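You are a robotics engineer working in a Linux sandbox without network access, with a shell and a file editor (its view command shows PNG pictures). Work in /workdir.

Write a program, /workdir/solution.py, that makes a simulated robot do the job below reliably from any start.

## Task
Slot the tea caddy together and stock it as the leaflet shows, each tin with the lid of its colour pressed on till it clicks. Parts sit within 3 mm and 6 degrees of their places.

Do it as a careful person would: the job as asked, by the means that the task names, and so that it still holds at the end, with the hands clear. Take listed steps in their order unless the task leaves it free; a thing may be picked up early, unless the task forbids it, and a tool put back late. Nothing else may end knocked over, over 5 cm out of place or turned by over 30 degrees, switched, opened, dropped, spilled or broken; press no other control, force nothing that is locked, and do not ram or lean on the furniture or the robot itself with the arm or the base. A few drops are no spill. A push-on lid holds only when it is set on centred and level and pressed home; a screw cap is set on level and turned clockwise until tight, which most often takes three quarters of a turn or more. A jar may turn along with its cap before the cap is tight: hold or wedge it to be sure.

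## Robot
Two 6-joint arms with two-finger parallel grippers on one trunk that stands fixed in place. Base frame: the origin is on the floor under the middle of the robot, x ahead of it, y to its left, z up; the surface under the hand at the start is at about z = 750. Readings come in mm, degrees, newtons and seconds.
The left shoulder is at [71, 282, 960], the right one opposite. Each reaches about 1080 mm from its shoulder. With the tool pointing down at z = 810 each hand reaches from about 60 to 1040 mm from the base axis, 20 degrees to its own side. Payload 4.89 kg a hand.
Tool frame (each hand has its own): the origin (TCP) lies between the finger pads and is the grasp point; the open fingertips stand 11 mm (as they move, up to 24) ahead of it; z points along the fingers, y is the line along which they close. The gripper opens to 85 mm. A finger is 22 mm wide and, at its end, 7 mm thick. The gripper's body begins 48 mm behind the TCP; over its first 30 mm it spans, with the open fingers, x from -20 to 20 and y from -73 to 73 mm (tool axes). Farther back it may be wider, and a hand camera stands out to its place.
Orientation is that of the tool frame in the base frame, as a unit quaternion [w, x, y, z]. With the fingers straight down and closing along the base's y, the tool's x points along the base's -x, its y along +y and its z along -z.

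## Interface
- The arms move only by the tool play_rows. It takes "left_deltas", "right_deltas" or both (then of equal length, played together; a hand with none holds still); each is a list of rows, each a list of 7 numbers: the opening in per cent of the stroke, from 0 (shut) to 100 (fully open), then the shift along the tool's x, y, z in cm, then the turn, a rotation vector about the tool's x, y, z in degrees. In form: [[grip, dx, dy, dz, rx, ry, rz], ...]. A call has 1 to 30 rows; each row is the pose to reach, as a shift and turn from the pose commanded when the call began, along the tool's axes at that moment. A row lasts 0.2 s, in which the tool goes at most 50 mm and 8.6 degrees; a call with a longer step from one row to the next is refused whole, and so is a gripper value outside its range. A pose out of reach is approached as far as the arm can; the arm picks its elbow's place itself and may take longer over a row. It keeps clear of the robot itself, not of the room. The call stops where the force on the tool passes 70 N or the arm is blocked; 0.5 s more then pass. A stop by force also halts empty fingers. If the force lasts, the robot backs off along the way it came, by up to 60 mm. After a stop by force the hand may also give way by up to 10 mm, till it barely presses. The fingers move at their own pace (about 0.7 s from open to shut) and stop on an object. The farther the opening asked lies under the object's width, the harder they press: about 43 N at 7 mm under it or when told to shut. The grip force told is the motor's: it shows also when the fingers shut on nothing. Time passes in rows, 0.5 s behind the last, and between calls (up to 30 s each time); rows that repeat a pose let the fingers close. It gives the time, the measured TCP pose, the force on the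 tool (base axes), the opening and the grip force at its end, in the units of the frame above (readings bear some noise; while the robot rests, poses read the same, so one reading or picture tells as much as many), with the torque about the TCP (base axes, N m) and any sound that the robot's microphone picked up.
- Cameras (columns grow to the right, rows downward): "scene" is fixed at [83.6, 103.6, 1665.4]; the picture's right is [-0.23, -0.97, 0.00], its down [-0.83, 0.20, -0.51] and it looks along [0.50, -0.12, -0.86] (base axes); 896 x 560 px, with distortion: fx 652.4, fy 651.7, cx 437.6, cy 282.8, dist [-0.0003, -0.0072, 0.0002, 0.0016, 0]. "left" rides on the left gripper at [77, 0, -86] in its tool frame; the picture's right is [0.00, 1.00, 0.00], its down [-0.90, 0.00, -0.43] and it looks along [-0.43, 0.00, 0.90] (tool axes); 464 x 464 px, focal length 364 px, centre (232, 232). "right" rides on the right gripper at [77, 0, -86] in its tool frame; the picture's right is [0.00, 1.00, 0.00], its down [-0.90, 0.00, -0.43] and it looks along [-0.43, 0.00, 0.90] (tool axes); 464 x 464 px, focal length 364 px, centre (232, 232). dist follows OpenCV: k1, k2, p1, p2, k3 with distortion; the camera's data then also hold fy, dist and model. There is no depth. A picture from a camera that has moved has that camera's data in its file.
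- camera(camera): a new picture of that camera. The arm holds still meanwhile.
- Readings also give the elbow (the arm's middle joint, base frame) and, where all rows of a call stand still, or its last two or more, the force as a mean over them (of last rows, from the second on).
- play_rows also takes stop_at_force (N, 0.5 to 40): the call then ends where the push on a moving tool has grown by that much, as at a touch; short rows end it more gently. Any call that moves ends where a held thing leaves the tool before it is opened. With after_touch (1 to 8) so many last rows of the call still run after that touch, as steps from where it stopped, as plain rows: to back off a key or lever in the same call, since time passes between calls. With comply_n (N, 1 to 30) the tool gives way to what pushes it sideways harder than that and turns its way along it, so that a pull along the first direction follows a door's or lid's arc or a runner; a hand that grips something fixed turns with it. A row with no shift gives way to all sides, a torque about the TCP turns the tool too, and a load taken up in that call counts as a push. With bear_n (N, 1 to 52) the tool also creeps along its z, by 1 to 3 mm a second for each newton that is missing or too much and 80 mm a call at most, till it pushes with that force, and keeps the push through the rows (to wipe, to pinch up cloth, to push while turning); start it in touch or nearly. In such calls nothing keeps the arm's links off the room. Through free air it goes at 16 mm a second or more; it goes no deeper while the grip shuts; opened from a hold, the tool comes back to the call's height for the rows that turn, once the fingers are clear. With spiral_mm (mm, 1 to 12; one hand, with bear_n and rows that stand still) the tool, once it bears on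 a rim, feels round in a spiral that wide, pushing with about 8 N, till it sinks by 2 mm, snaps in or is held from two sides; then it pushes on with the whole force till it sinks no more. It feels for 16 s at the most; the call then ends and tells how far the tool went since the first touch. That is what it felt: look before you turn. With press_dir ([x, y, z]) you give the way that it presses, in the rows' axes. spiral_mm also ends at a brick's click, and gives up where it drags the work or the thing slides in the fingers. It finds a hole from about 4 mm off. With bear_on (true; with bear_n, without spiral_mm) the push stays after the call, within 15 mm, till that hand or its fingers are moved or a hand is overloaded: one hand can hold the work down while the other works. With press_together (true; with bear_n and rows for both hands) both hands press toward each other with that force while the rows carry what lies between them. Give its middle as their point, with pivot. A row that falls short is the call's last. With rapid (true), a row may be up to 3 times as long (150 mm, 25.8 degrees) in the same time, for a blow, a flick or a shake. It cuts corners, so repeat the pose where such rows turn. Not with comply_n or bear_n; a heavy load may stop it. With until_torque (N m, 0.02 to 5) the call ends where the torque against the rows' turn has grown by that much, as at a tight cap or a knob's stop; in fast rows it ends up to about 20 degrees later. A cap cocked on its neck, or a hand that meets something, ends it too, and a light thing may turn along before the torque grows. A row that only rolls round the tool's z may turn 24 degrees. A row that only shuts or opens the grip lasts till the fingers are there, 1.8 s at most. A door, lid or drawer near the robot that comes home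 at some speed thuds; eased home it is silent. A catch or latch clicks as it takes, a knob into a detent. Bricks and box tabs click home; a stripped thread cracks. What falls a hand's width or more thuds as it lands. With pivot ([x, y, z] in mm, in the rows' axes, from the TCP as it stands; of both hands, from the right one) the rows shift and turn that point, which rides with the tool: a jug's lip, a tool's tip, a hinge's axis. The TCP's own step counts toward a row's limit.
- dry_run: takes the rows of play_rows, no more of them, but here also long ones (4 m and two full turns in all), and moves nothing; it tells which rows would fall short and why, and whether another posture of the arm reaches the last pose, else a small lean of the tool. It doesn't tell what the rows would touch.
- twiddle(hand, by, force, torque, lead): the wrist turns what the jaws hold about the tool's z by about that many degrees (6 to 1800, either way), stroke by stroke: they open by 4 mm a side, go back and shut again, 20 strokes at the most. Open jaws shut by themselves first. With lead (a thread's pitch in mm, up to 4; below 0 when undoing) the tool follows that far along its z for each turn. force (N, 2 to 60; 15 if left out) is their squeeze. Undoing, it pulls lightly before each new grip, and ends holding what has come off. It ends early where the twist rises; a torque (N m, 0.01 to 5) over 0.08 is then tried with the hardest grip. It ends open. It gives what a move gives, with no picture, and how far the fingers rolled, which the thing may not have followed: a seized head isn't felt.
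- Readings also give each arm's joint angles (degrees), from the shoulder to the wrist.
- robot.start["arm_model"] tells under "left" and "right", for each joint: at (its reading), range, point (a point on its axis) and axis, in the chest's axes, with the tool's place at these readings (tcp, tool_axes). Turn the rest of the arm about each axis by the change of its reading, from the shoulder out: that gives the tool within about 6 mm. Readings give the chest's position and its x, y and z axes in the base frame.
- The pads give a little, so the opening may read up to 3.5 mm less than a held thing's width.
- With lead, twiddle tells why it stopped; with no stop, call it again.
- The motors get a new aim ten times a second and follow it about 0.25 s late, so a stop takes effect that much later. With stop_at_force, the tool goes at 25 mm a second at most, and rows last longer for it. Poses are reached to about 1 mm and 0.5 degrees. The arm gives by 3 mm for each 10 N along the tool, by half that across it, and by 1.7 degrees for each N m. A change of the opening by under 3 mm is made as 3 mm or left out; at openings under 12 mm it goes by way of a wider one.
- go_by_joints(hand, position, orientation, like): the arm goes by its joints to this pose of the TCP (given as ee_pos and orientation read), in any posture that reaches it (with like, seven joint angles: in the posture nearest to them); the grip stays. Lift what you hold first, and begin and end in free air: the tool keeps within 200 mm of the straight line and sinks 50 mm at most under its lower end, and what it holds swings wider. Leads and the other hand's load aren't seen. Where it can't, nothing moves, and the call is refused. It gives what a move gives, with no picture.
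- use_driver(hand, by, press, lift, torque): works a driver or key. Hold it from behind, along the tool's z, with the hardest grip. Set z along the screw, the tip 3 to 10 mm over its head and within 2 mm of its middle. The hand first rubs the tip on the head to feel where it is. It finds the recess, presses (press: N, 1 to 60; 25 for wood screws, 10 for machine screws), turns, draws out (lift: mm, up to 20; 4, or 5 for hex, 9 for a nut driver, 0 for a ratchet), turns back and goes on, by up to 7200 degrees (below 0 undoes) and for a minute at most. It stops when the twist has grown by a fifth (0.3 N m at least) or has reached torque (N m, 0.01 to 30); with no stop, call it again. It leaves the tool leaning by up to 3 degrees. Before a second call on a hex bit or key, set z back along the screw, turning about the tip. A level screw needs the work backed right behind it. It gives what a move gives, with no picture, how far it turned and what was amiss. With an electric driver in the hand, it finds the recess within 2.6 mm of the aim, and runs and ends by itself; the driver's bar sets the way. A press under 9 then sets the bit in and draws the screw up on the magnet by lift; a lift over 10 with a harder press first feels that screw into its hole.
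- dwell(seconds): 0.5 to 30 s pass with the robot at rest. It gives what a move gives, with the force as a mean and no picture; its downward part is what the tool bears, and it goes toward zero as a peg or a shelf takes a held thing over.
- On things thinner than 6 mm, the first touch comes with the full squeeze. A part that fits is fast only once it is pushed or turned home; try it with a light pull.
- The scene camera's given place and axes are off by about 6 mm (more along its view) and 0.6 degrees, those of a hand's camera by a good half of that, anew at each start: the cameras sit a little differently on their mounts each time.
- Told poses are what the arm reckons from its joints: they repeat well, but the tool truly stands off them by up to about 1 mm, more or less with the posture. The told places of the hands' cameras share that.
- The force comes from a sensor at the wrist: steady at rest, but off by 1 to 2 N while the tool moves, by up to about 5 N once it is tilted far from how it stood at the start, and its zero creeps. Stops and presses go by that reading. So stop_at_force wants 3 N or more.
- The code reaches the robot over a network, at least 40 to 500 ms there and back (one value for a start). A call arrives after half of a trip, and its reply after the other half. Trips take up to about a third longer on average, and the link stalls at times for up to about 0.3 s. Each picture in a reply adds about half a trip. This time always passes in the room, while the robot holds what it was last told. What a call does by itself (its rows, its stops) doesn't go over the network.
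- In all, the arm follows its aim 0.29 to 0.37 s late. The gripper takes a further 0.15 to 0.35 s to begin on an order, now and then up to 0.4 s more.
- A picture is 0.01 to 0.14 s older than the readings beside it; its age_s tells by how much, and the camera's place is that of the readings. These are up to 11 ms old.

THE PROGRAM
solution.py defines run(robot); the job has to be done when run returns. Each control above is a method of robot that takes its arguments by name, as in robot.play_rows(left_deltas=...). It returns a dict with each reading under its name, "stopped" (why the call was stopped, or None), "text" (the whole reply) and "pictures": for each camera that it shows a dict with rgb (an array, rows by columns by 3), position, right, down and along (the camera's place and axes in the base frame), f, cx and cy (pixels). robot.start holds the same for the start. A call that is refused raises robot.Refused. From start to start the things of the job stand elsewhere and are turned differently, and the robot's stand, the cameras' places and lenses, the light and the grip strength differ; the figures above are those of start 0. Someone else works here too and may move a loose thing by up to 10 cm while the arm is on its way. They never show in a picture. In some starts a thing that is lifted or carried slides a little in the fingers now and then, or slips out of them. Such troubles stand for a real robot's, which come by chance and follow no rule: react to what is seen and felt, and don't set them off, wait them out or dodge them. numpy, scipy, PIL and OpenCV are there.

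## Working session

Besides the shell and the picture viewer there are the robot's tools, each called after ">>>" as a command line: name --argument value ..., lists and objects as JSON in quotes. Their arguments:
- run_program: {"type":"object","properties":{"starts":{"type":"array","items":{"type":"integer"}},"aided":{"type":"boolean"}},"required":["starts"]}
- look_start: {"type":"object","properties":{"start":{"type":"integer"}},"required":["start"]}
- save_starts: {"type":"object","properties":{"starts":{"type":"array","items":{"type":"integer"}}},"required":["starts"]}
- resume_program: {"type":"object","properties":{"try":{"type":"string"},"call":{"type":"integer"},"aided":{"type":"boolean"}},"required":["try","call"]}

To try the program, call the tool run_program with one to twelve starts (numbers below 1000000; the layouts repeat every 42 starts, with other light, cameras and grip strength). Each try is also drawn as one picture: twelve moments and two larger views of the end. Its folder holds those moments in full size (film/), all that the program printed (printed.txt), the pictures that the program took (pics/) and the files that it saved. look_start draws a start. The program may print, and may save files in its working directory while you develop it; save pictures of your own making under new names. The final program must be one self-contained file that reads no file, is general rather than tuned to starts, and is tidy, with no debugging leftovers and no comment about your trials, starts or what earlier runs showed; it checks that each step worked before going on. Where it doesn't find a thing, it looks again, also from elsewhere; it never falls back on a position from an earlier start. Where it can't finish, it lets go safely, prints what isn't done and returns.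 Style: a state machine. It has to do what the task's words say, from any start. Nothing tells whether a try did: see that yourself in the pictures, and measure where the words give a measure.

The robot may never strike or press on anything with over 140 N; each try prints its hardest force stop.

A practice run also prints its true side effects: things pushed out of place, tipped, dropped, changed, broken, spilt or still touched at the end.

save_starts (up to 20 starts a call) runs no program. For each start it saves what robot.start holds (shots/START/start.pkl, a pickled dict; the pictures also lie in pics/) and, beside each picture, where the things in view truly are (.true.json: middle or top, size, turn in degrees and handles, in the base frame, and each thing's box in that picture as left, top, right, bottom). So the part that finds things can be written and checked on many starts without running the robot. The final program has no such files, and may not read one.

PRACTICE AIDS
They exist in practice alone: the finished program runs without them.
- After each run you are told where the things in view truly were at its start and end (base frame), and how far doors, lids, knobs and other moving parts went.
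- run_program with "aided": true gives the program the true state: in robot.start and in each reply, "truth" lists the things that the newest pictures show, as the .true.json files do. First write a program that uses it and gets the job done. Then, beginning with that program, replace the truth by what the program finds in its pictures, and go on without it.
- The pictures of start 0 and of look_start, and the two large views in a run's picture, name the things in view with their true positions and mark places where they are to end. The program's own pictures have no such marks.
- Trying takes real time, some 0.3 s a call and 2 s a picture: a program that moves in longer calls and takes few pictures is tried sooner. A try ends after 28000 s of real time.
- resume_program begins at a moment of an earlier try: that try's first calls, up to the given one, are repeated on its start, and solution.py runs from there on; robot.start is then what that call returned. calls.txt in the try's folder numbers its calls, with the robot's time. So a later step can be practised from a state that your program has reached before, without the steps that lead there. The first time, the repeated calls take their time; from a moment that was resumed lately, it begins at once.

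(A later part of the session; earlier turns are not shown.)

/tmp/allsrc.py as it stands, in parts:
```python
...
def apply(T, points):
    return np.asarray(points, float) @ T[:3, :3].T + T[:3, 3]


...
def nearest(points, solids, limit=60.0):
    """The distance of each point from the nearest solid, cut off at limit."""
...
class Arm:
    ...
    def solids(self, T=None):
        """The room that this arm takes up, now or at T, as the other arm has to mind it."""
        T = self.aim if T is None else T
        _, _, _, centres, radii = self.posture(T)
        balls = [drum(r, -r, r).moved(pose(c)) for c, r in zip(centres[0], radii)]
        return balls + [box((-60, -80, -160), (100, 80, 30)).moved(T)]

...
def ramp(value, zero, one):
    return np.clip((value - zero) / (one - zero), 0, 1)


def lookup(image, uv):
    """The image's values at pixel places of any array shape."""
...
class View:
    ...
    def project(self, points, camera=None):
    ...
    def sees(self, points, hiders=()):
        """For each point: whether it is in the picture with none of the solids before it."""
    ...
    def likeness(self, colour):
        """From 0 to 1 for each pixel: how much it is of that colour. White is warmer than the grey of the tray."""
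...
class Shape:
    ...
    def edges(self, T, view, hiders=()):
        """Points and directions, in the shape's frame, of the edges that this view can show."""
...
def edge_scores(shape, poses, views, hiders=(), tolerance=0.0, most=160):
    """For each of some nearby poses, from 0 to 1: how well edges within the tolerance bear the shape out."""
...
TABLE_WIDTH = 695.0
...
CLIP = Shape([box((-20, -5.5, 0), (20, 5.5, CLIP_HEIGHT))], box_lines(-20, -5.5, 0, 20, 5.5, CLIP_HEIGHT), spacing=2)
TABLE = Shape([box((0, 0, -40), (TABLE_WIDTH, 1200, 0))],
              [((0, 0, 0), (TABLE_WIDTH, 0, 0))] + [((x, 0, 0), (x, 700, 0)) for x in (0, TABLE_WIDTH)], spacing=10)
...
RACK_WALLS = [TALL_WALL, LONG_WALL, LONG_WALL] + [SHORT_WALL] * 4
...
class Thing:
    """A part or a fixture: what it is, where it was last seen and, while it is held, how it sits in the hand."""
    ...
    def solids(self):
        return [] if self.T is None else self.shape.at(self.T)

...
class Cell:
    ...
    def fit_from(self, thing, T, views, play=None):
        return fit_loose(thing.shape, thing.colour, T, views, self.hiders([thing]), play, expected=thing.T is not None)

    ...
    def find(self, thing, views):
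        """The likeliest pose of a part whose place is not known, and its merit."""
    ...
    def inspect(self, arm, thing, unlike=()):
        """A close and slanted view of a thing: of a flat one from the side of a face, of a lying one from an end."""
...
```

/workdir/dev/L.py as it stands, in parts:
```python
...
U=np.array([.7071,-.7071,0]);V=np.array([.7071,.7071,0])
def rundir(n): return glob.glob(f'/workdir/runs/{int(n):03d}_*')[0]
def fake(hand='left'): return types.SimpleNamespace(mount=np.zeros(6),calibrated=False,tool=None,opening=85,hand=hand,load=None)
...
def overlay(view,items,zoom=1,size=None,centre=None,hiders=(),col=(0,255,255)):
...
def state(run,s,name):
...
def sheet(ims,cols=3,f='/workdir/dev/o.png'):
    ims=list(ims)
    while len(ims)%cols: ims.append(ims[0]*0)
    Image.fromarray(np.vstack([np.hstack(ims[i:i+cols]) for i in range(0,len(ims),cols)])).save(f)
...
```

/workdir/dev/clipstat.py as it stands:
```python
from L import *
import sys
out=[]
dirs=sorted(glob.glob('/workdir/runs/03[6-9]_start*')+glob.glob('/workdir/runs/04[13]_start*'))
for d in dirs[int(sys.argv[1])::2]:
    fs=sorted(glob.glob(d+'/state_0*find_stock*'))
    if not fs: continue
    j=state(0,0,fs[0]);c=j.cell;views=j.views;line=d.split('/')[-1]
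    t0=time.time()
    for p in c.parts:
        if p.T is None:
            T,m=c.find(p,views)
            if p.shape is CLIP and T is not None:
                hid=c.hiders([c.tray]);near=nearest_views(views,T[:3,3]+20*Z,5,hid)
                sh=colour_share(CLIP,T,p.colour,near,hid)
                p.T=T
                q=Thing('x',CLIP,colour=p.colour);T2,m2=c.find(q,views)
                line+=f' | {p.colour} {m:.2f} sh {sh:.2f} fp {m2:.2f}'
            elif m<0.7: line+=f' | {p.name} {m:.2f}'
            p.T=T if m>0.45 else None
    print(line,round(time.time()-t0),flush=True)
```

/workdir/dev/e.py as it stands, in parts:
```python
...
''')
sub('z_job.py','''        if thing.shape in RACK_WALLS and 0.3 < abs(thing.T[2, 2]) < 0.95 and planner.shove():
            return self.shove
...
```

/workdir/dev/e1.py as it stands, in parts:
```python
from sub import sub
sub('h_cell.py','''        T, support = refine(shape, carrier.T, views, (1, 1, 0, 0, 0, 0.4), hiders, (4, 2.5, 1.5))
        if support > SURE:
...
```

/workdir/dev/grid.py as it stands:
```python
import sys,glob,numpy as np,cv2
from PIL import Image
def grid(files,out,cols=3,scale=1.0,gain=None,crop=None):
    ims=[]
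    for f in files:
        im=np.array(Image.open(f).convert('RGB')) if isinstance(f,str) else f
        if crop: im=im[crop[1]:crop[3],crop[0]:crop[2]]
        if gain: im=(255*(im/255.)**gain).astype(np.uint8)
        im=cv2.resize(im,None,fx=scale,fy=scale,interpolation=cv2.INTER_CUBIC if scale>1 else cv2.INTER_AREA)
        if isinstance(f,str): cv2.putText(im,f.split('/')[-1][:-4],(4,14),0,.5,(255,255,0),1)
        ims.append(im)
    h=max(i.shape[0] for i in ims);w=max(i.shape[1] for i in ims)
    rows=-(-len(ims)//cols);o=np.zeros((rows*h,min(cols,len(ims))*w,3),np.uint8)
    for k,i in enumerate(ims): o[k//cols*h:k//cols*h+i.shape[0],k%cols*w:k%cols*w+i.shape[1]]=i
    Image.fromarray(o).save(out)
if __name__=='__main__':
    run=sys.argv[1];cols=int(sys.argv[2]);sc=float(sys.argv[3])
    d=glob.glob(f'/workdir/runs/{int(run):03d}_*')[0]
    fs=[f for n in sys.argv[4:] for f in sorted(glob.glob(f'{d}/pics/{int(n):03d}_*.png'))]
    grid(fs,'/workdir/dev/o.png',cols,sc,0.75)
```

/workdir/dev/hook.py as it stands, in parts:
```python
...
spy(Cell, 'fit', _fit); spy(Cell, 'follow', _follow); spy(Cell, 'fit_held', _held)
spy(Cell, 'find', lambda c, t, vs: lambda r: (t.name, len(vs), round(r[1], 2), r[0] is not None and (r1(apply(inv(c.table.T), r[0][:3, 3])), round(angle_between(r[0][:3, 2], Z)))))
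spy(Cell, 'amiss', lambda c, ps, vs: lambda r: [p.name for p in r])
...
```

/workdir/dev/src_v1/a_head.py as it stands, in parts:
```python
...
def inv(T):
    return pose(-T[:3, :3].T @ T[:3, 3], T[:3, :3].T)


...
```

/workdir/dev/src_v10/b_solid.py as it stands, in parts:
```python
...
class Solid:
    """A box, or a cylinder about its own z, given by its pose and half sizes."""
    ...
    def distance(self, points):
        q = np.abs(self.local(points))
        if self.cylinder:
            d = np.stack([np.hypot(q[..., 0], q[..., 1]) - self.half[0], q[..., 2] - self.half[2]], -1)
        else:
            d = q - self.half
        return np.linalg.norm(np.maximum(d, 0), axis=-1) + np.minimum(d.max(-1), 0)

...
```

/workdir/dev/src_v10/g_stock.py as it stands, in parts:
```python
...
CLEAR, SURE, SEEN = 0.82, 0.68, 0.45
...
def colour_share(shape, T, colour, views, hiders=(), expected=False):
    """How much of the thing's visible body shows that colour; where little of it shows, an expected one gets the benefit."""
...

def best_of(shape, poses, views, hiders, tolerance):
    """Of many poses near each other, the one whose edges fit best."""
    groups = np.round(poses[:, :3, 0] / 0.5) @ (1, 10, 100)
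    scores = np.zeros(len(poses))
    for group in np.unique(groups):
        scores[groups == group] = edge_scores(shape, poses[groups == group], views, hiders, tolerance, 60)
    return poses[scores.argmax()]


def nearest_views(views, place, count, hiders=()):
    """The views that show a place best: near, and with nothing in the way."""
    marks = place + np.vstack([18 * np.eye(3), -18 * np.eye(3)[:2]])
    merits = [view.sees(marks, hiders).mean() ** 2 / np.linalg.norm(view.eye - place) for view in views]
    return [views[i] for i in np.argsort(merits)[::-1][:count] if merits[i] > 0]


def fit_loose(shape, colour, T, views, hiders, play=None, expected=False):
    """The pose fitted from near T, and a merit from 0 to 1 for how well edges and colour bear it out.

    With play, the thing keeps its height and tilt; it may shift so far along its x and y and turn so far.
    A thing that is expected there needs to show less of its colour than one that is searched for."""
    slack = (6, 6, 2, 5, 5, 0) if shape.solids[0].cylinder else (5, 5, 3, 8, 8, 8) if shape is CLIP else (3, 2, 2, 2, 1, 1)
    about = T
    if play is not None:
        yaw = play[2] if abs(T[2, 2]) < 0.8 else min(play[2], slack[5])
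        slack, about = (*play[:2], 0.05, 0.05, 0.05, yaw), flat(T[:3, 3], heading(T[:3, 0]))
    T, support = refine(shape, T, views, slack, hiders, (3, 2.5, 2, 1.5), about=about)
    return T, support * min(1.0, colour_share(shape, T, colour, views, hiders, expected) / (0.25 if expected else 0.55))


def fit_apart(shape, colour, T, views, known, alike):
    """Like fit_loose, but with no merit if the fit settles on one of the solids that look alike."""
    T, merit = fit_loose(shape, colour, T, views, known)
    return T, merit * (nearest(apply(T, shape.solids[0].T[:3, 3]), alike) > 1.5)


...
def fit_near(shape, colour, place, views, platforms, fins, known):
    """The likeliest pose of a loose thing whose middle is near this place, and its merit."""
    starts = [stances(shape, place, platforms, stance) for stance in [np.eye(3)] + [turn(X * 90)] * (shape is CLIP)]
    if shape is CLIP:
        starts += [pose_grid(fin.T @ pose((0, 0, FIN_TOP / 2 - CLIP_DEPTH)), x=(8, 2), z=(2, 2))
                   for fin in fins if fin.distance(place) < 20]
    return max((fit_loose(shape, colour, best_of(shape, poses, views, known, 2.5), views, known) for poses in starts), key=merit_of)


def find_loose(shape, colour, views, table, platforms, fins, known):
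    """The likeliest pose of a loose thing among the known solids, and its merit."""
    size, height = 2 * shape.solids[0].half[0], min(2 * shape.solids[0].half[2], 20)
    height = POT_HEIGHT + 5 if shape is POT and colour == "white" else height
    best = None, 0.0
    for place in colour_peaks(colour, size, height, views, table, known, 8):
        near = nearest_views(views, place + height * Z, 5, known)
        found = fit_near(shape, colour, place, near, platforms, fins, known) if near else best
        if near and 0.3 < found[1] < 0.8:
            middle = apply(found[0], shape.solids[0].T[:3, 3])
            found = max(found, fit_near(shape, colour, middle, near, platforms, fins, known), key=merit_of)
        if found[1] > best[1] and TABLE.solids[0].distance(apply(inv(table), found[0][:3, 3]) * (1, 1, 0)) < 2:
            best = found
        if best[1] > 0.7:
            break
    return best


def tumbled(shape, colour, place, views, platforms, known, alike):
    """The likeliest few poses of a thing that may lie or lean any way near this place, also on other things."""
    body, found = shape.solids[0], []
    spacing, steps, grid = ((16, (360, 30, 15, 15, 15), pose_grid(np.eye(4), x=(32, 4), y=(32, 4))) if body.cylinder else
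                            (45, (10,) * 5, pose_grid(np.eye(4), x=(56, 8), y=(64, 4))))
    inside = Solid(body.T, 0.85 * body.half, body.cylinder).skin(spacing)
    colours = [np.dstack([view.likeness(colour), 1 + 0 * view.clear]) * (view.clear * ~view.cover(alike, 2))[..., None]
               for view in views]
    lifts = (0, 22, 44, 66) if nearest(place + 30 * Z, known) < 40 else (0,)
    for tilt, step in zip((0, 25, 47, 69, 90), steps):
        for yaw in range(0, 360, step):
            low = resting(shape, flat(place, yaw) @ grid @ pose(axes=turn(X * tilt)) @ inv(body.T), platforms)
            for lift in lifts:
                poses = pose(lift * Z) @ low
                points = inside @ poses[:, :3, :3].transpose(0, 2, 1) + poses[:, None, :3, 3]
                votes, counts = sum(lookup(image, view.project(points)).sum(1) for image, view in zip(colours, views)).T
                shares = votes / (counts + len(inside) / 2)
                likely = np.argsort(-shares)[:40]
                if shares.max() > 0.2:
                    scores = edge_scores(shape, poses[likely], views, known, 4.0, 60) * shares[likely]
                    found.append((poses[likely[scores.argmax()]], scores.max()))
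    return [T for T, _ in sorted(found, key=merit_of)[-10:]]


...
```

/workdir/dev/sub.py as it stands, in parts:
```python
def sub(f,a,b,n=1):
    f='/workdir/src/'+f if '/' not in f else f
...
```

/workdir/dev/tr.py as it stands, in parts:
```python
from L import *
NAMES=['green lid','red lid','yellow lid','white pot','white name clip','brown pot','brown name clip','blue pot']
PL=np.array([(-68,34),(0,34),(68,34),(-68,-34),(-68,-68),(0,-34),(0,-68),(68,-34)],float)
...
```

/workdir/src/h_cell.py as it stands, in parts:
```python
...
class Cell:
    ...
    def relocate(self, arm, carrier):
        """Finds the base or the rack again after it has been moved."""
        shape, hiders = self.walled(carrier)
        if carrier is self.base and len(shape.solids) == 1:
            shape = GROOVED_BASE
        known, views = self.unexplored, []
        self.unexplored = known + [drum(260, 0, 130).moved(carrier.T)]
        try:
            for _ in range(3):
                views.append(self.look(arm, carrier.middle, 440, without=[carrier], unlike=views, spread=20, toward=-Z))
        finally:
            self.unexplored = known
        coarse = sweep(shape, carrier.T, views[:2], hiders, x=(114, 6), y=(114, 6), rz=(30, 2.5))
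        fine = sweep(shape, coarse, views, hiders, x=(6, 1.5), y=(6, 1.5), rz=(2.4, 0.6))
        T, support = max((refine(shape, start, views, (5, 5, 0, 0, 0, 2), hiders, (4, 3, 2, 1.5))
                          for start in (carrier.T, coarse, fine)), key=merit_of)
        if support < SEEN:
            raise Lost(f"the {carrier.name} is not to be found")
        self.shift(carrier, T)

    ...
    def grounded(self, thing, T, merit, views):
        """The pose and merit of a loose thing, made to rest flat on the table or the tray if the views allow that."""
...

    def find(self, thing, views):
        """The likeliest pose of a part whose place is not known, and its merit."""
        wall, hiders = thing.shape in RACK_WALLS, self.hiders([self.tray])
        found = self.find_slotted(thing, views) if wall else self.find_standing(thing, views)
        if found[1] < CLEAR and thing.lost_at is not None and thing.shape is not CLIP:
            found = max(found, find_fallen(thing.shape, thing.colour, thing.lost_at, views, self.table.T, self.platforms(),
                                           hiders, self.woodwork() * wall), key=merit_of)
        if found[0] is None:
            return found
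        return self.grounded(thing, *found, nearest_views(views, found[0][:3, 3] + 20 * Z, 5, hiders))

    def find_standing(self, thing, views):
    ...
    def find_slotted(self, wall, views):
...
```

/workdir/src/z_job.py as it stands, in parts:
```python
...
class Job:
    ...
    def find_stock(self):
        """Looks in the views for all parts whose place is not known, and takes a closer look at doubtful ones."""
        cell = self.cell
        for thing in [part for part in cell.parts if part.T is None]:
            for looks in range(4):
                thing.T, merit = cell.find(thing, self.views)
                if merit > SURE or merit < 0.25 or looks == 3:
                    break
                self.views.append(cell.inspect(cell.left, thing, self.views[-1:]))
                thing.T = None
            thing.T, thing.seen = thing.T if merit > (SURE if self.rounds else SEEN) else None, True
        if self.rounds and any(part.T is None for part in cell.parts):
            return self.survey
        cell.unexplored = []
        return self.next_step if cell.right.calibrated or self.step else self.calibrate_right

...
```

View /workdir/dev/o.png

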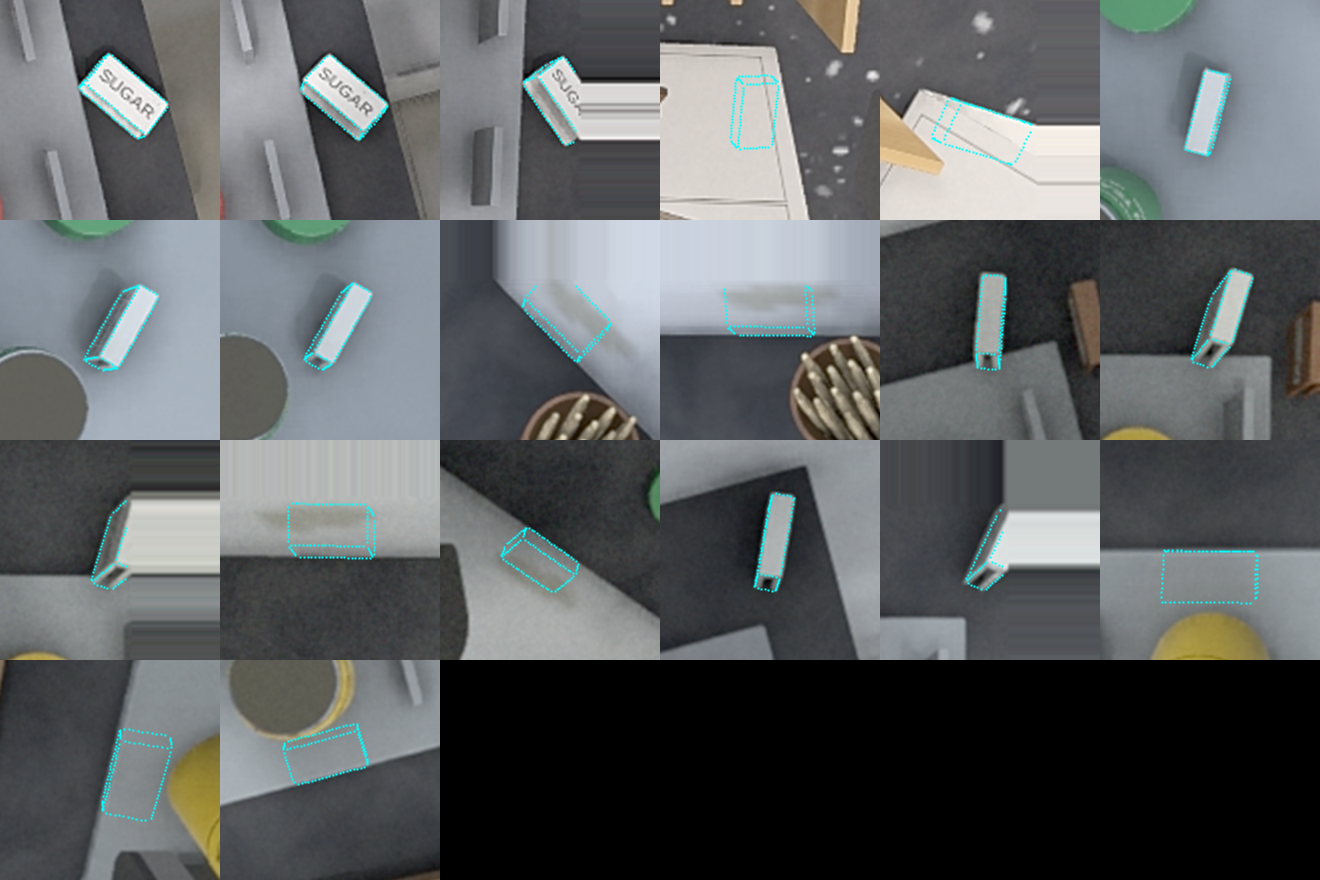

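```bash
cd /workdir/dev; cp -r ../src src_v11; cat > t.py <<'E'
from sub import sub
sub('g_stock.py','''def best_of(shape, poses, views, hiders, tolerance):
    """Of many poses near each other, the one whose edges fit best."""
    groups = np.round(poses[:, :3, 0] / 0.5) @ (1, 10, 100)
    scores = np.zeros(len(poses))
    for group in np.unique(groups):
        scores[groups == group] = edge_scores(shape, poses[groups == group], views, hiders, tolerance, 60)
    return poses[scores.argmax()]
''','''def innards(shape, poses, spacing):
    """For each pose, points a little inside the thing's body."""
    body = shape.solids[0]
    return Solid(body.T, 0.85 * body.half, body.cylinder).skin(spacing) @ poses[:, :3, :3].transpose(0, 2, 1) + poses[:, None, :3, 3]


def best_of(shape, colour, poses, views, hiders):
    """Of many poses near each other, the one whose edges fit best among those that cover enough of the colour."""
    groups = np.round(poses[:, :3, 0] / 0.5) @ (1, 10, 100)
    scores = np.zeros(len(poses))
    for group in np.unique(groups):
        scores[groups == group] = edge_scores(shape, poses[groups == group], views, hiders, 2.5, 60)
    points = innards(shape, poses, 16)
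    votes = sum(lookup(view.likeness(colour), view.project(points)).mean(1) for view in views)
    return poses[(scores * ramp(votes / (votes.max() + 1e-3), 0.2, 0.7)).argmax()]
''')
sub('g_stock.py','''    return T, support * min(1.0, colour_share(shape, T, colour, views, hiders, expected) / (0.25 if expected else 0.55))
''','''    enough = 0.25 if expected else 0.42 if shape is CLIP else 0.55
    return T, support * min(1.0, colour_share(shape, T, colour, views, hiders, expected) / enough)
''')
sub('g_stock.py','''    return max((fit_loose(shape, colour, best_of(shape, poses, views, known, 2.5), views, known) for poses in starts), key=merit_of)
''','''    return max((fit_apart(shape, colour, best_of(shape, colour, poses, views, known), views, known, known) for poses in starts),
               key=merit_of)
''')
sub('g_stock.py','''        if found[1] > best[1] and TABLE.solids[0].distance(apply(inv(table), found[0][:3, 3]) * (1, 1, 0)) < 2:
            best = found
''','''        if found[1] > best[1] and on_table(shape, inv(table) @ found[0]):
            best = found
''')
sub('g_stock.py','''def find_loose(shape''','''def on_table(shape, T):
    """Whether a thing at T, in the table's frame, has its middle over the table and is clear of the room's wall."""
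    skin = apply(T, shape.skin)
    return TABLE.solids[0].distance(skin.mean(0) * (1, 1, 0)) < 2 and skin[:, 0].max() < TABLE_WIDTH + 5


def find_loose(shape''')
sub('g_stock.py','''    inside = Solid(body.T, 0.85 * body.half, body.cylinder).skin(spacing)
''','')
sub('g_stock.py','''                points = inside @ poses[:, :3, :3].transpose(0, 2, 1) + poses[:, None, :3, 3]
''','''                points = innards(shape, poses, spacing)
''')
sub('g_stock.py','counts + len(inside) / 2','counts + points.shape[1] / 2')
sub('z_job.py','''            for looks in range(4):
                thing.T, merit = cell.find(thing, self.views)
                if merit > SURE or merit < 0.25 or looks == 3:
                    break
                self.views.append(cell.inspect(cell.left, thing, self.views[-1:]))
                thing.T = None
            thing.T, thing.seen = thing.T if merit > (SURE if self.rounds else SEEN) else None, True
''','''            T, merit = cell.find(thing, self.views)
            for looks in range(1, 4):
                if not 0.25 < merit < SURE:
                    break
                thing.T = T
                self.views.append(cell.inspect(cell.left, thing, self.views[-1:]))
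                thing.T = None
                T, merit = max(cell.find(thing, self.views), cell.fit_from(thing, T, self.views[-looks - 1:]), key=merit_of)
            thing.T, thing.seen = T if merit > (SURE if self.rounds else SEEN) else None, True
''')
E
python t.py; sed -n 1,117p ../src/b_solid.py | grep -n -A16 "def nearest\|def distance\|def skin"
```

```text
16:    def distance(self, points):
17-        q = np.abs(self.local(points))
18-        if self.cylinder:
19-            d = np.stack([np.hypot(q[..., 0], q[..., 1]) - self.half[0], q[..., 2] - self.half[2]], -1)
20-        else:
21-            d = q - self.half
22-        return np.linalg.norm(np.maximum(d, 0), axis=-1) + np.minimum(d.max(-1), 0)
23-
24-    def hides(self, eye, points, grow=0.0):
25-        """For each point: whether the solid, grown by so much, lies between it and the eye."""
26-        start, half = self.local(eye), np.maximum(self.half + grow, 0.01)
27-        way = self.local(points) - start
28-        way = np.where(np.abs(way) < 1e-9, 1e-9, way)
29-        one, other = (-half - start) / way, (half - start) / way
30-        enter, leave = np.minimum(one, other).max(-1), np.maximum(one, other).min(-1)
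31-        if self.cylinder:
32-            a, b = (way[..., :2] ** 2).sum(-1), way[..., :2] @ start[:2]
--
37:    def skin(self, spacing):
38-        """Points on the surface, at most about spacing apart."""
39-        steps = [np.linspace(-h, h, max(2, int(np.ceil(2 * h / spacing)) + 1)) for h in self.half]
40-        grid = np.stack(np.meshgrid(*steps), -1).reshape(-1, 3)
41-        grid = grid[(np.abs(grid) > self.half - 1e-6).any(1)]
42-        if self.cylinder:
43-            grid[:, :2] *= (np.abs(grid[:, :2]).max(1) / np.maximum(np.hypot(*grid[:, :2].T), 1e-9))[:, None]
44-        return apply(self.T, grid)
45-
46-    def corners(self):
47-        return self.skin(self.half[0] / 3 if self.cylinder else np.inf)
48-
49-
50-def box(low, high):
51-    low, high = np.array(low, float), np.array(high, float)
52-    return Solid(pose((low + high) / 2), np.abs(high - low) / 2)
53-
--
59:def nearest(points, solids, limit=60.0):
60-    """The distance of each point from the nearest solid, cut off at limit."""
61-    found = np.full(points.shape[:-1], limit)
62-    cloud = points.reshape(-1, 3)
63-    low, high = cloud.min(0), cloud.max(0)
64-    for solid in solids:
65-        extent = np.abs(solid.T[:3, :3]) @ solid.half + limit
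66-        if (solid.T[:3, 3] + extent > low).all() and (solid.T[:3, 3] - extent < high).all():
67-            found = np.minimum(found, solid.distance(points))
68-    return found
69-
70-
71-# ---------------------------------------------------------------- the gripper
72-
73-STROKE = 85.0
74-FINGER_HALF_WIDTH = 11.0
75-CAMERA_TILT = 25.5
```

```bash
cd /workdir/dev; cat > t.py <<'E'
from sub import sub
sub('z_job.py','''            for looks in range(1, 4):
                if not 0.25 < merit < SURE:''','''            for _ in range(3):
                if not 0.25 < merit < SURE:''')
sub('z_job.py','''                T, merit = max(cell.find(thing, self.views), cell.fit_from(thing, T, self.views[-looks - 1:]), key=merit_of)
''','''                T, merit = cell.find(thing, self.views, guess=T)
''')
sub('h_cell.py','''    def find(self, thing, views):
        """The likeliest pose of a part whose place is not known, and its merit."""
        wall, hiders = thing.shape in RACK_WALLS, self.hiders([self.tray])
        found = self.find_slotted(thing, views) if wall else self.find_standing(thing, views)
''','''    def find(self, thing, views, guess=None):
        """The likeliest pose of a part whose place is not known, and its merit."""
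        def showing(T):
            return nearest_views(views, T[:3, 3] + 20 * Z, 5, hiders)

        wall, hiders = thing.shape in RACK_WALLS, self.hiders([self.tray])
        found = self.find_slotted(thing, views) if wall else self.find_standing(thing, views)
        if guess is not None:
            found = max(found, self.fit_from(thing, guess, showing(guess)), key=merit_of)
''')
sub('h_cell.py','''        if found[0] is None:
            return found
        return self.grounded(thing, *found, nearest_views(views, found[0][:3, 3] + 20 * Z, 5, hiders))
''','''        return found if found[0] is None else self.grounded(thing, *found, showing(found[0]))
''')
sub('g_stock.py','TABLE_WIDTH + 5','TABLE_WIDTH + 8')
E
python t.py; sed -i "s/spy(Cell, 'find', lambda c, t, vs:/spy(Cell, 'find', lambda c, t, vs, guess=None:/" hook.py
cp /tmp/c0.txt /tmp/c0_old.txt; cp /tmp/c1.txt /tmp/c1_old.txt
(OMP_NUM_THREADS=1 timeout 570 python clipstat.py 0 > /tmp/c0.txt 2>&1 &  OMP_NUM_THREADS=1 timeout 570 python clipstat.py 1 > /tmp/c1.txt 2>&1; wait); cat /tmp/c0.txt /tmp/c1.txt | sort | grep -E "pot|tin|lid| 0\.[0-6][0-9] sh|fp 0\.[4-9]|rror"; cat /tmp/c[01].txt | wc -l;  cat /tmp/c[01].txt | grep -o "[0-9.]* sh" | sort | head -12 | tr '\n' ' '
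```

```text
036_start140 | brown pot 0.65 | white 0.79 sh 0.67 fp 0.11 | brown 0.87 sh 0.44 fp 0.00 | blue 0.86 sh 0.75 fp 0.00 13
036_start146 | yellow tin 0.67 | white 0.61 sh 0.36 fp 0.37 | brown 0.74 sh 0.63 fp 0.00 | blue 0.89 sh 0.60 fp 0.00 19
036_start148 | brown pot 0.63 | white 0.86 sh 0.71 fp 0.12 | brown 0.92 sh 0.79 fp 0.00 | blue 0.83 sh 0.66 fp 0.00 13
036_start150 | brown pot 0.66 | white 0.86 sh 0.78 fp 0.03 | brown 0.81 sh 0.59 fp 0.00 | blue 0.81 sh 0.79 fp 0.00 14
037_start156 | white 0.75 sh 0.56 fp 0.68 | brown 0.78 sh 0.65 fp 0.00 | blue 0.82 sh 0.79 fp 0.00 17
038_start174 | green tin 0.61 | yellow tin 0.66 | brown pot 0.64 | white 0.64 sh 0.62 fp 0.04 | brown 0.81 sh 0.72 fp 0.00 | blue 0.81 sh 0.69 fp 0.00 16
038_start179 | blue pot 0.70 | white 0.86 sh 0.46 fp 0.25 | brown 0.87 sh 0.48 fp 0.00 | blue 0.86 sh 0.72 fp 0.00 18
039_start189 | white 0.92 sh 0.54 fp 0.54 | brown 0.91 sh 0.59 fp 0.00 | blue 0.86 sh 0.74 fp 0.00 15
039_start190 | brown pot 0.66 | white 0.73 sh 0.70 fp 0.06 | brown 0.96 sh 0.78 fp 0.00 | blue 0.80 sh 0.68 fp 0.00 13
039_start192 | brown pot 0.61 | white 0.80 sh 0.79 fp 0.05 | brown 0.79 sh 0.59 fp 0.00 | blue 0.83 sh 0.77 fp 0.00 14
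041_start193 | white 0.80 sh 0.70 fp 0.60 | brown 0.73 sh 0.59 fp 0.00 | blue 0.90 sh 0.74 fp 0.00 15
041_start194 | blue pot 0.68 | white 0.60 sh 0.64 fp 0.34 | brown 0.84 sh 0.75 fp 0.00 | blue 0.78 sh 0.71 fp 0.00 20
041_start212 | white 0.74 sh 0.68 fp 0.67 | brown 0.84 sh 0.90 fp 0.00 | blue 0.82 sh 0.77 fp 0.00 17
041_start213 | white 0.92 sh 0.84 fp 0.88 | brown 0.82 sh 0.40 fp 0.00 | blue 0.76 sh 0.82 fp 0.00 16
043_start217 | brown pot 0.65 | white 0.85 sh 0.79 fp 0.04 | brown 0.80 sh 0.47 fp 0.00 | blue 0.72 sh 0.79 fp 0.00 13
043_start224 | white 0.66 sh 0.69 fp 0.16 | brown 0.78 sh 0.43 fp 0.00 | blue 0.79 sh 0.76 fp 0.00 17
72
0.60 sh 0.61 sh 0.64 sh 0.66 sh 0.70 sh 0.70 sh 0.72 sh 0.72 sh 0.73 sh 0.73 sh 0.73 sh 0.74 sh 
```

```bash
cd /workdir/dev; cat > t2.py <<'E'
from L import *
ims=[]
for d in ['041_start213','041_start193','037_start156','039_start189','041_start212']:
    j=state(0,0,sorted(glob.glob('/workdir/runs/'+d+'/state_0*find_stock*'))[0]);c=j.cell;views=j.views
    for p in c.parts:
        if p.T is None:
            T,m=c.find(p,views);p.T=T
            if p.name=='white name clip':
                hid=c.hiders([c.tray]);q=Thing('x',CLIP,colour=p.colour);T2,m2=c.find(q,views)
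                near=nearest_views(views,T2[:3,3]+20*Z,5,hid)
                n1=nearest_views(views,T[:3,3]+20*Z,5,hid)
                print(d,round(m2,2),apply(inv(c.table.T),T2[:3,3]),round(T2[2,2],2),'gap',nearest(apply(T2,CLIP.skin),hid).min().round(1),'edges',[len(CLIP.edges(T2,v,hid)[0]) for v in near],'true',[len(CLIP.edges(T,v,hid)[0]) for v in n1])
                for v in (near*3)[:3]: ims.append(overlay(v,[(CLIP,T2)],2,220,hiders=hid))
                break
sheet(ims,6)
E
python t2.py
```

```text
041_start213 0.88 [ 98.25 583.47   6.71] 0.2 gap -1.7 edges [0, 35] true [90, 90, 61]
041_start193 0.6 [697.2  489.74  -0.43] 0.99 gap 60.0 edges [105, 32] true [50, 50, 50, 50, 63]
037_start156 0.68 [199.76 569.81  -3.42] 1.0 gap -1.9 edges [29, 29, 29] true [50, 50, 50, 90, 41]
039_start189 0.54 [205.38 567.22  -0.  ] 1.0 gap -1.8 edges [15, 15, 16] true [90, 50, 77, 68]
041_start212 0.67 [209.37 567.12  -4.26] 1.0 gap -2.0 edges [23, 23, 13] true [50, 50, 90, 41, 105]
```

View /workdir/dev/o.png

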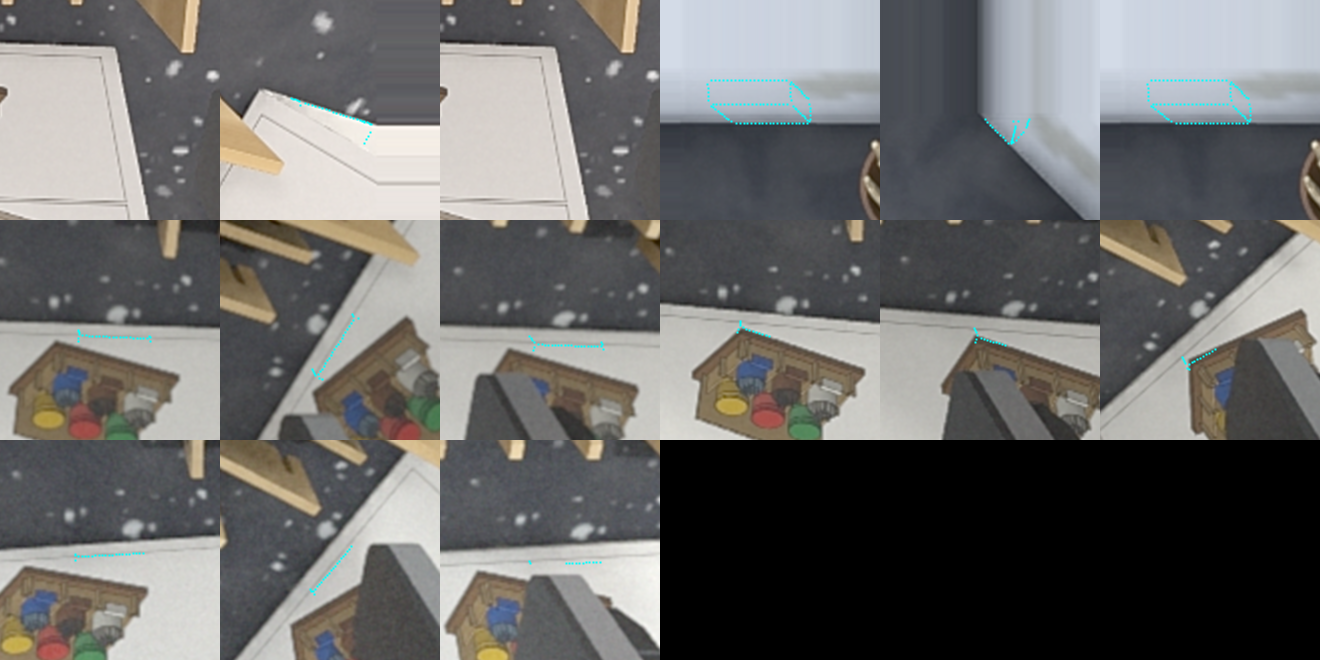

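```bash
cd /workdir/dev; cat > t.py <<'E'
from sub import sub
sub('g_stock.py','''def on_table(shape, T):
    """Whether a thing at T, in the table's frame, has its middle over the table and is clear of the room's wall."""
    skin = apply(T, shape.skin)
    return TABLE.solids[0].distance(skin.mean(0) * (1, 1, 0)) < 2 and skin[:, 0].max() < TABLE_WIDTH + 8
''','''def plausible(shape, T, views, table, known):
    """Whether a thing at T is over the table, clear of the room's wall, and in sight with its middle."""
    skin, middle = apply(inv(table) @ T, shape.skin), (T @ shape.solids[0].T)[None, :3, 3]
    return (TABLE.solids[0].distance(skin.mean(0) * (1, 1, 0)) < 2 and skin[:, 0].max() < TABLE_WIDTH + 6
            and any(view.sees(middle, known)[0] for view in views))
''')
sub('g_stock.py','on_table(shape, inv(table) @ found[0])','plausible(shape, found[0], near, table, known)')
sub('g_stock.py','''    return max((fit_apart(shape, colour, best_of(shape, colour, poses, views, known), views, known, known) for poses in starts),
               key=merit_of)
''','''    return max((fit_loose(shape, colour, best_of(shape, colour, poses, views, known), views, known) for poses in starts), key=merit_of)
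''')
E
python t.py
(OMP_NUM_THREADS=1 timeout 570 python clipstat.py 0 > /tmp/c0.txt 2>&1 &  OMP_NUM_THREADS=1 timeout 570 python clipstat.py 1 > /tmp/c1.txt 2>&1; wait); cat /tmp/c0.txt /tmp/c1.txt | sort | grep -E "pot|tin|lid| 0\.[0-6][0-9] sh|fp 0\.[4-9]|rror"; cat /tmp/c[01].txt | wc -l
```

```text
036_start140 | brown pot 0.65 | white 0.79 sh 0.67 fp 0.11 | brown 0.87 sh 0.44 fp 0.00 | blue 0.86 sh 0.75 fp 0.00 11
036_start146 | yellow tin 0.67 | white 0.61 sh 0.36 fp 0.37 | brown 0.74 sh 0.63 fp 0.00 | blue 0.89 sh 0.60 fp 0.00 16
036_start148 | brown pot 0.63 | white 0.86 sh 0.71 fp 0.12 | brown 0.92 sh 0.79 fp 0.00 | blue 0.83 sh 0.66 fp 0.00 11
036_start150 | brown pot 0.66 | white 0.86 sh 0.78 fp 0.03 | brown 0.81 sh 0.59 fp 0.00 | blue 0.81 sh 0.79 fp 0.00 10
038_start174 | green tin 0.61 | yellow tin 0.66 | brown pot 0.64 | white 0.64 sh 0.62 fp 0.04 | brown 0.81 sh 0.72 fp 0.00 | blue 0.81 sh 0.69 fp 0.00 12
038_start179 | blue pot 0.70 | white 0.86 sh 0.46 fp 0.25 | brown 0.87 sh 0.48 fp 0.00 | blue 0.86 sh 0.72 fp 0.00 13
039_start190 | brown pot 0.66 | white 0.73 sh 0.70 fp 0.03 | brown 0.96 sh 0.78 fp 0.00 | blue 0.80 sh 0.68 fp 0.00 8
039_start192 | brown pot 0.61 | white 0.80 sh 0.79 fp 0.05 | brown 0.79 sh 0.59 fp 0.00 | blue 0.83 sh 0.77 fp 0.00 8
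041_start194 | blue pot 0.68 | white 0.60 sh 0.64 fp 0.34 | brown 0.84 sh 0.75 fp 0.00 | blue 0.78 sh 0.71 fp 0.00 14
043_start217 | brown pot 0.65 | white 0.85 sh 0.79 fp 0.04 | brown 0.80 sh 0.47 fp 0.00 | blue 0.72 sh 0.79 fp 0.00 8
043_start224 | white 0.66 sh 0.69 fp 0.16 | brown 0.78 sh 0.43 fp 0.00 | blue 0.79 sh 0.76 fp 0.00 13
72
```

```bash
cd /workdir; grep -n -E "DROP|recover|survey|replan|put_back|press|shove|STOPOVER" runs/043_start222/log.txt runs/043_start223/log.txt runs/043_start218/log.txt | cut -c14-150
```

```text
t222/log.txt:3:survey None call 18 pic 9 t 34 None
t222/log.txt:36:recover short wall call 80 pic 30 t 186 the short wall slipped out of the fingers
t222/log.txt:85:   plan left STOPOVER 4.6 lean 0 open 16.0
t222/log.txt:88:DROP in lift tall wall [-0.6, -2.3, -21.6, -4.0, -5.9, 0.0]
t222/log.txt:92:survey tall wall call 174 pic 51 t 395 the tall wall is not to be found
t222/log.txt:98:   plan left STOPOVER 4.9 lean 6 open 16.0
t222/log.txt:145:   plan left STOPOVER 7.7 lean 46 open 51.0
t222/log.txt:222:DROP in lift yellow tin [-1.5, -1.5, -4.5, 3.8, 5.4, 0.0]
t222/log.txt:226:survey yellow tin call 393 pic 101 t 965 the yellow tin is not to be found
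t222/log.txt:230:   plan right STOPOVER 13.7 lean 30 open 63.0
t222/log.txt:238:   plan left STOPOVER 12.9 lean 25 open 63.0
t222/log.txt:241:recover yellow tin call 432 pic 109 t 1116 the left arm finds no free way
t222/log.txt:243:replan yellow tin call 434 pic 109 t 1122 
t222/log.txt:244:recover yellow tin call 434 pic 109 t 1122 the left arm finds no free way
t222/log.txt:246:replan yellow tin call 436 pic 109 t 1125 
t222/log.txt:247:recover yellow tin call 436 pic 109 t 1125 the left arm finds no free way
t222/log.txt:249:put_back yellow tin call 438 pic 109 t 1128 
t222/log.txt:254:   plan left STOPOVER 8.9 lean 29 open 63.0
t223/log.txt:3:survey None call 18 pic 9 t 30 None
t223/log.txt:59:DROP in carry short wall 1 7
t223/log.txt:61:survey short wall call 128 pic 40 t 268 the short wall is not to be found
t223/log.txt:79:DROP in lift long wall [-0.0, 1.4, -23.9, 2.9, 5.3, 0.0]
t223/log.txt:83:survey long wall call 169 pic 50 t 359 the long wall is not to be found
t223/log.txt:87:   plan left STOPOVER 49.3 lean 90 open 25.74111389796266
t223/log.txt:107:   plan left STOPOVER 4.6 lean 0 open 16.0
t223/log.txt:131:DROP in carry tall wall 2 12
t223/log.txt:132:survey tall wall call 262 pic 73 t 592 the tall wall is not to be found
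t223/log.txt:136:   plan left STOPOVER 64.3 lean 90 open 25.74111389796266
t223/log.txt:145:survey tall wall call 289 pic 81 t 683 the tall wall is not to be found
t223/log.txt:149:   plan left STOPOVER 48.7 lean 90 open 25.74111389796266
t223/log.txt:171:   plan left STOPOVER 9.1 lean 55 open 51.0
t223/log.txt:212:DROP in carry blue name clip 6 11
t223/log.txt:214:survey blue name clip call 396 pic 105 t 948 the blue name clip is not to be found
t223/log.txt:219:survey blue name clip call 412 pic 111 t 994 the blue name clip is not to be found
t223/log.txt:224:survey blue name clip call 436 pic 122 t 1051 the blue name clip is not to be found
t223/log.txt:235:   plan right STOPOVER 16.3 lean 42 open 51.0
t223/log.txt:237:recover blue name clip call 482 pic 140 t 1191 the blue name clip is no longer where it was
t223/log.txt:242:survey blue name clip call 491 pic 142 t 1215 the blue name clip is not to be found
t223/log.txt:247:survey blue name clip call 505 pic 148 t 1252 the blue name clip is not to be found
t223/log.txt:252:survey blue name clip call 529 pic 159 t 1305 the blue name clip is not to be found
t223/log.txt:263:   plan right STOPOVER 18.8 lean 20 open 51.0
t223/log.txt:268:recover blue name clip call 577 pic 177 t 1459 a finger met something beside the blue name clip
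t223/log.txt:275:   plan right STOPOVER 22.8 lean 23 open 51.0
t223/log.txt:287:   plan right STOPOVER 19.7 lean 45 open 51.0
t223/log.txt:292:replan blue name clip call 624 pic 185 t 1608 
t223/log.txt:410:replan brown pot call 788 pic 223 t 1933 
t218/log.txt:3:survey None call 18 pic 9 t 36 None
t218/log.txt:47:DROP in lift short wall [-0.0, 1.4, -14.8, 1.1, 2.3, 0.0]
t218/log.txt:51:survey short wall call 108 pic 36 t 246 the short wall is not to be found
t218/log.txt:55:shove short wall call 117 pic 40 t 283 
t218/log.txt:60:   plan left STOPOVER 22.7 lean 43 open 21.459553513993036
t218/log.txt:62:recover short wall call 128 pic 43 t 327 the short wall is no longer where it was
t218/log.txt:71:DROP in lift short wall [-1.9, 0.0, -21.8, 3.5, 3.0, 0.0]
t218/log.txt:76:survey short wall call 150 pic 48 t 379 the short wall is not to be found
t218/log.txt:84:survey short wall call 166 pic 55 t 459 the short wall is not to be found
t218/log.txt:103:   plan left STOPOVER 7.3 lean 0 open 16.0
t218/log.txt:111:   plan left STOPOVER 9.0 lean 0 open 65.0
t218/log.txt:118:   plan left STOPOVER 40.6 lean 90 open 21.459553513993036
t218/log.txt:149:   plan left STOPOVER 4.6 lean 0 open 16.0
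t218/log.txt:161:recover long wall call 303 pic 89 t 835 the long wall slipped out of the fingers
t218/log.txt:169:DROP in lift long wall [1.2, -1.5, -10.7, 2.9, 3.2, 0.0]
t218/log.txt:217:recover brown name clip call 383 pic 106 t 1040 the brown name clip slipped out of the fingers
t218/log.txt:218:survey brown name clip call 384 pic 106 t 1042 the brown name clip is not to be found
t218/log.txt:237:   plan left STOPOVER 4.6 lean 0 open 51.0
t218/log.txt:292:DROP in lift green lid [2.3, -1.7, -23.2, 2.6, 3.3, 0.0]
t218/log.txt:296:survey green lid call 503 pic 135 t 1312 the green lid is not to be found
t218/log.txt:302:   plan left STOPOVER 5.8 lean 45 open 65.6
t218/log.txt:313:   plan left STOPOVER 11.7 lean 38 open 65.6
t218/log.txt:415:recover blue pot call 653 pic 175 t 1646 the blue pot slipped out of the fingers
t218/log.txt:418:survey blue pot call 656 pic 176 t 1649 the blue pot is not to be found
t218/log.txt:425:   plan left STOPOVER 6.5 lean 35 open 61.0
t218/log.txt:429:recover blue pot call 673 pic 182 t 1694 the blue pot slipped out of the fingers
t218/log.txt:434:survey blue pot call 677 pic 183 t 1700 the blue pot is not to be found
```

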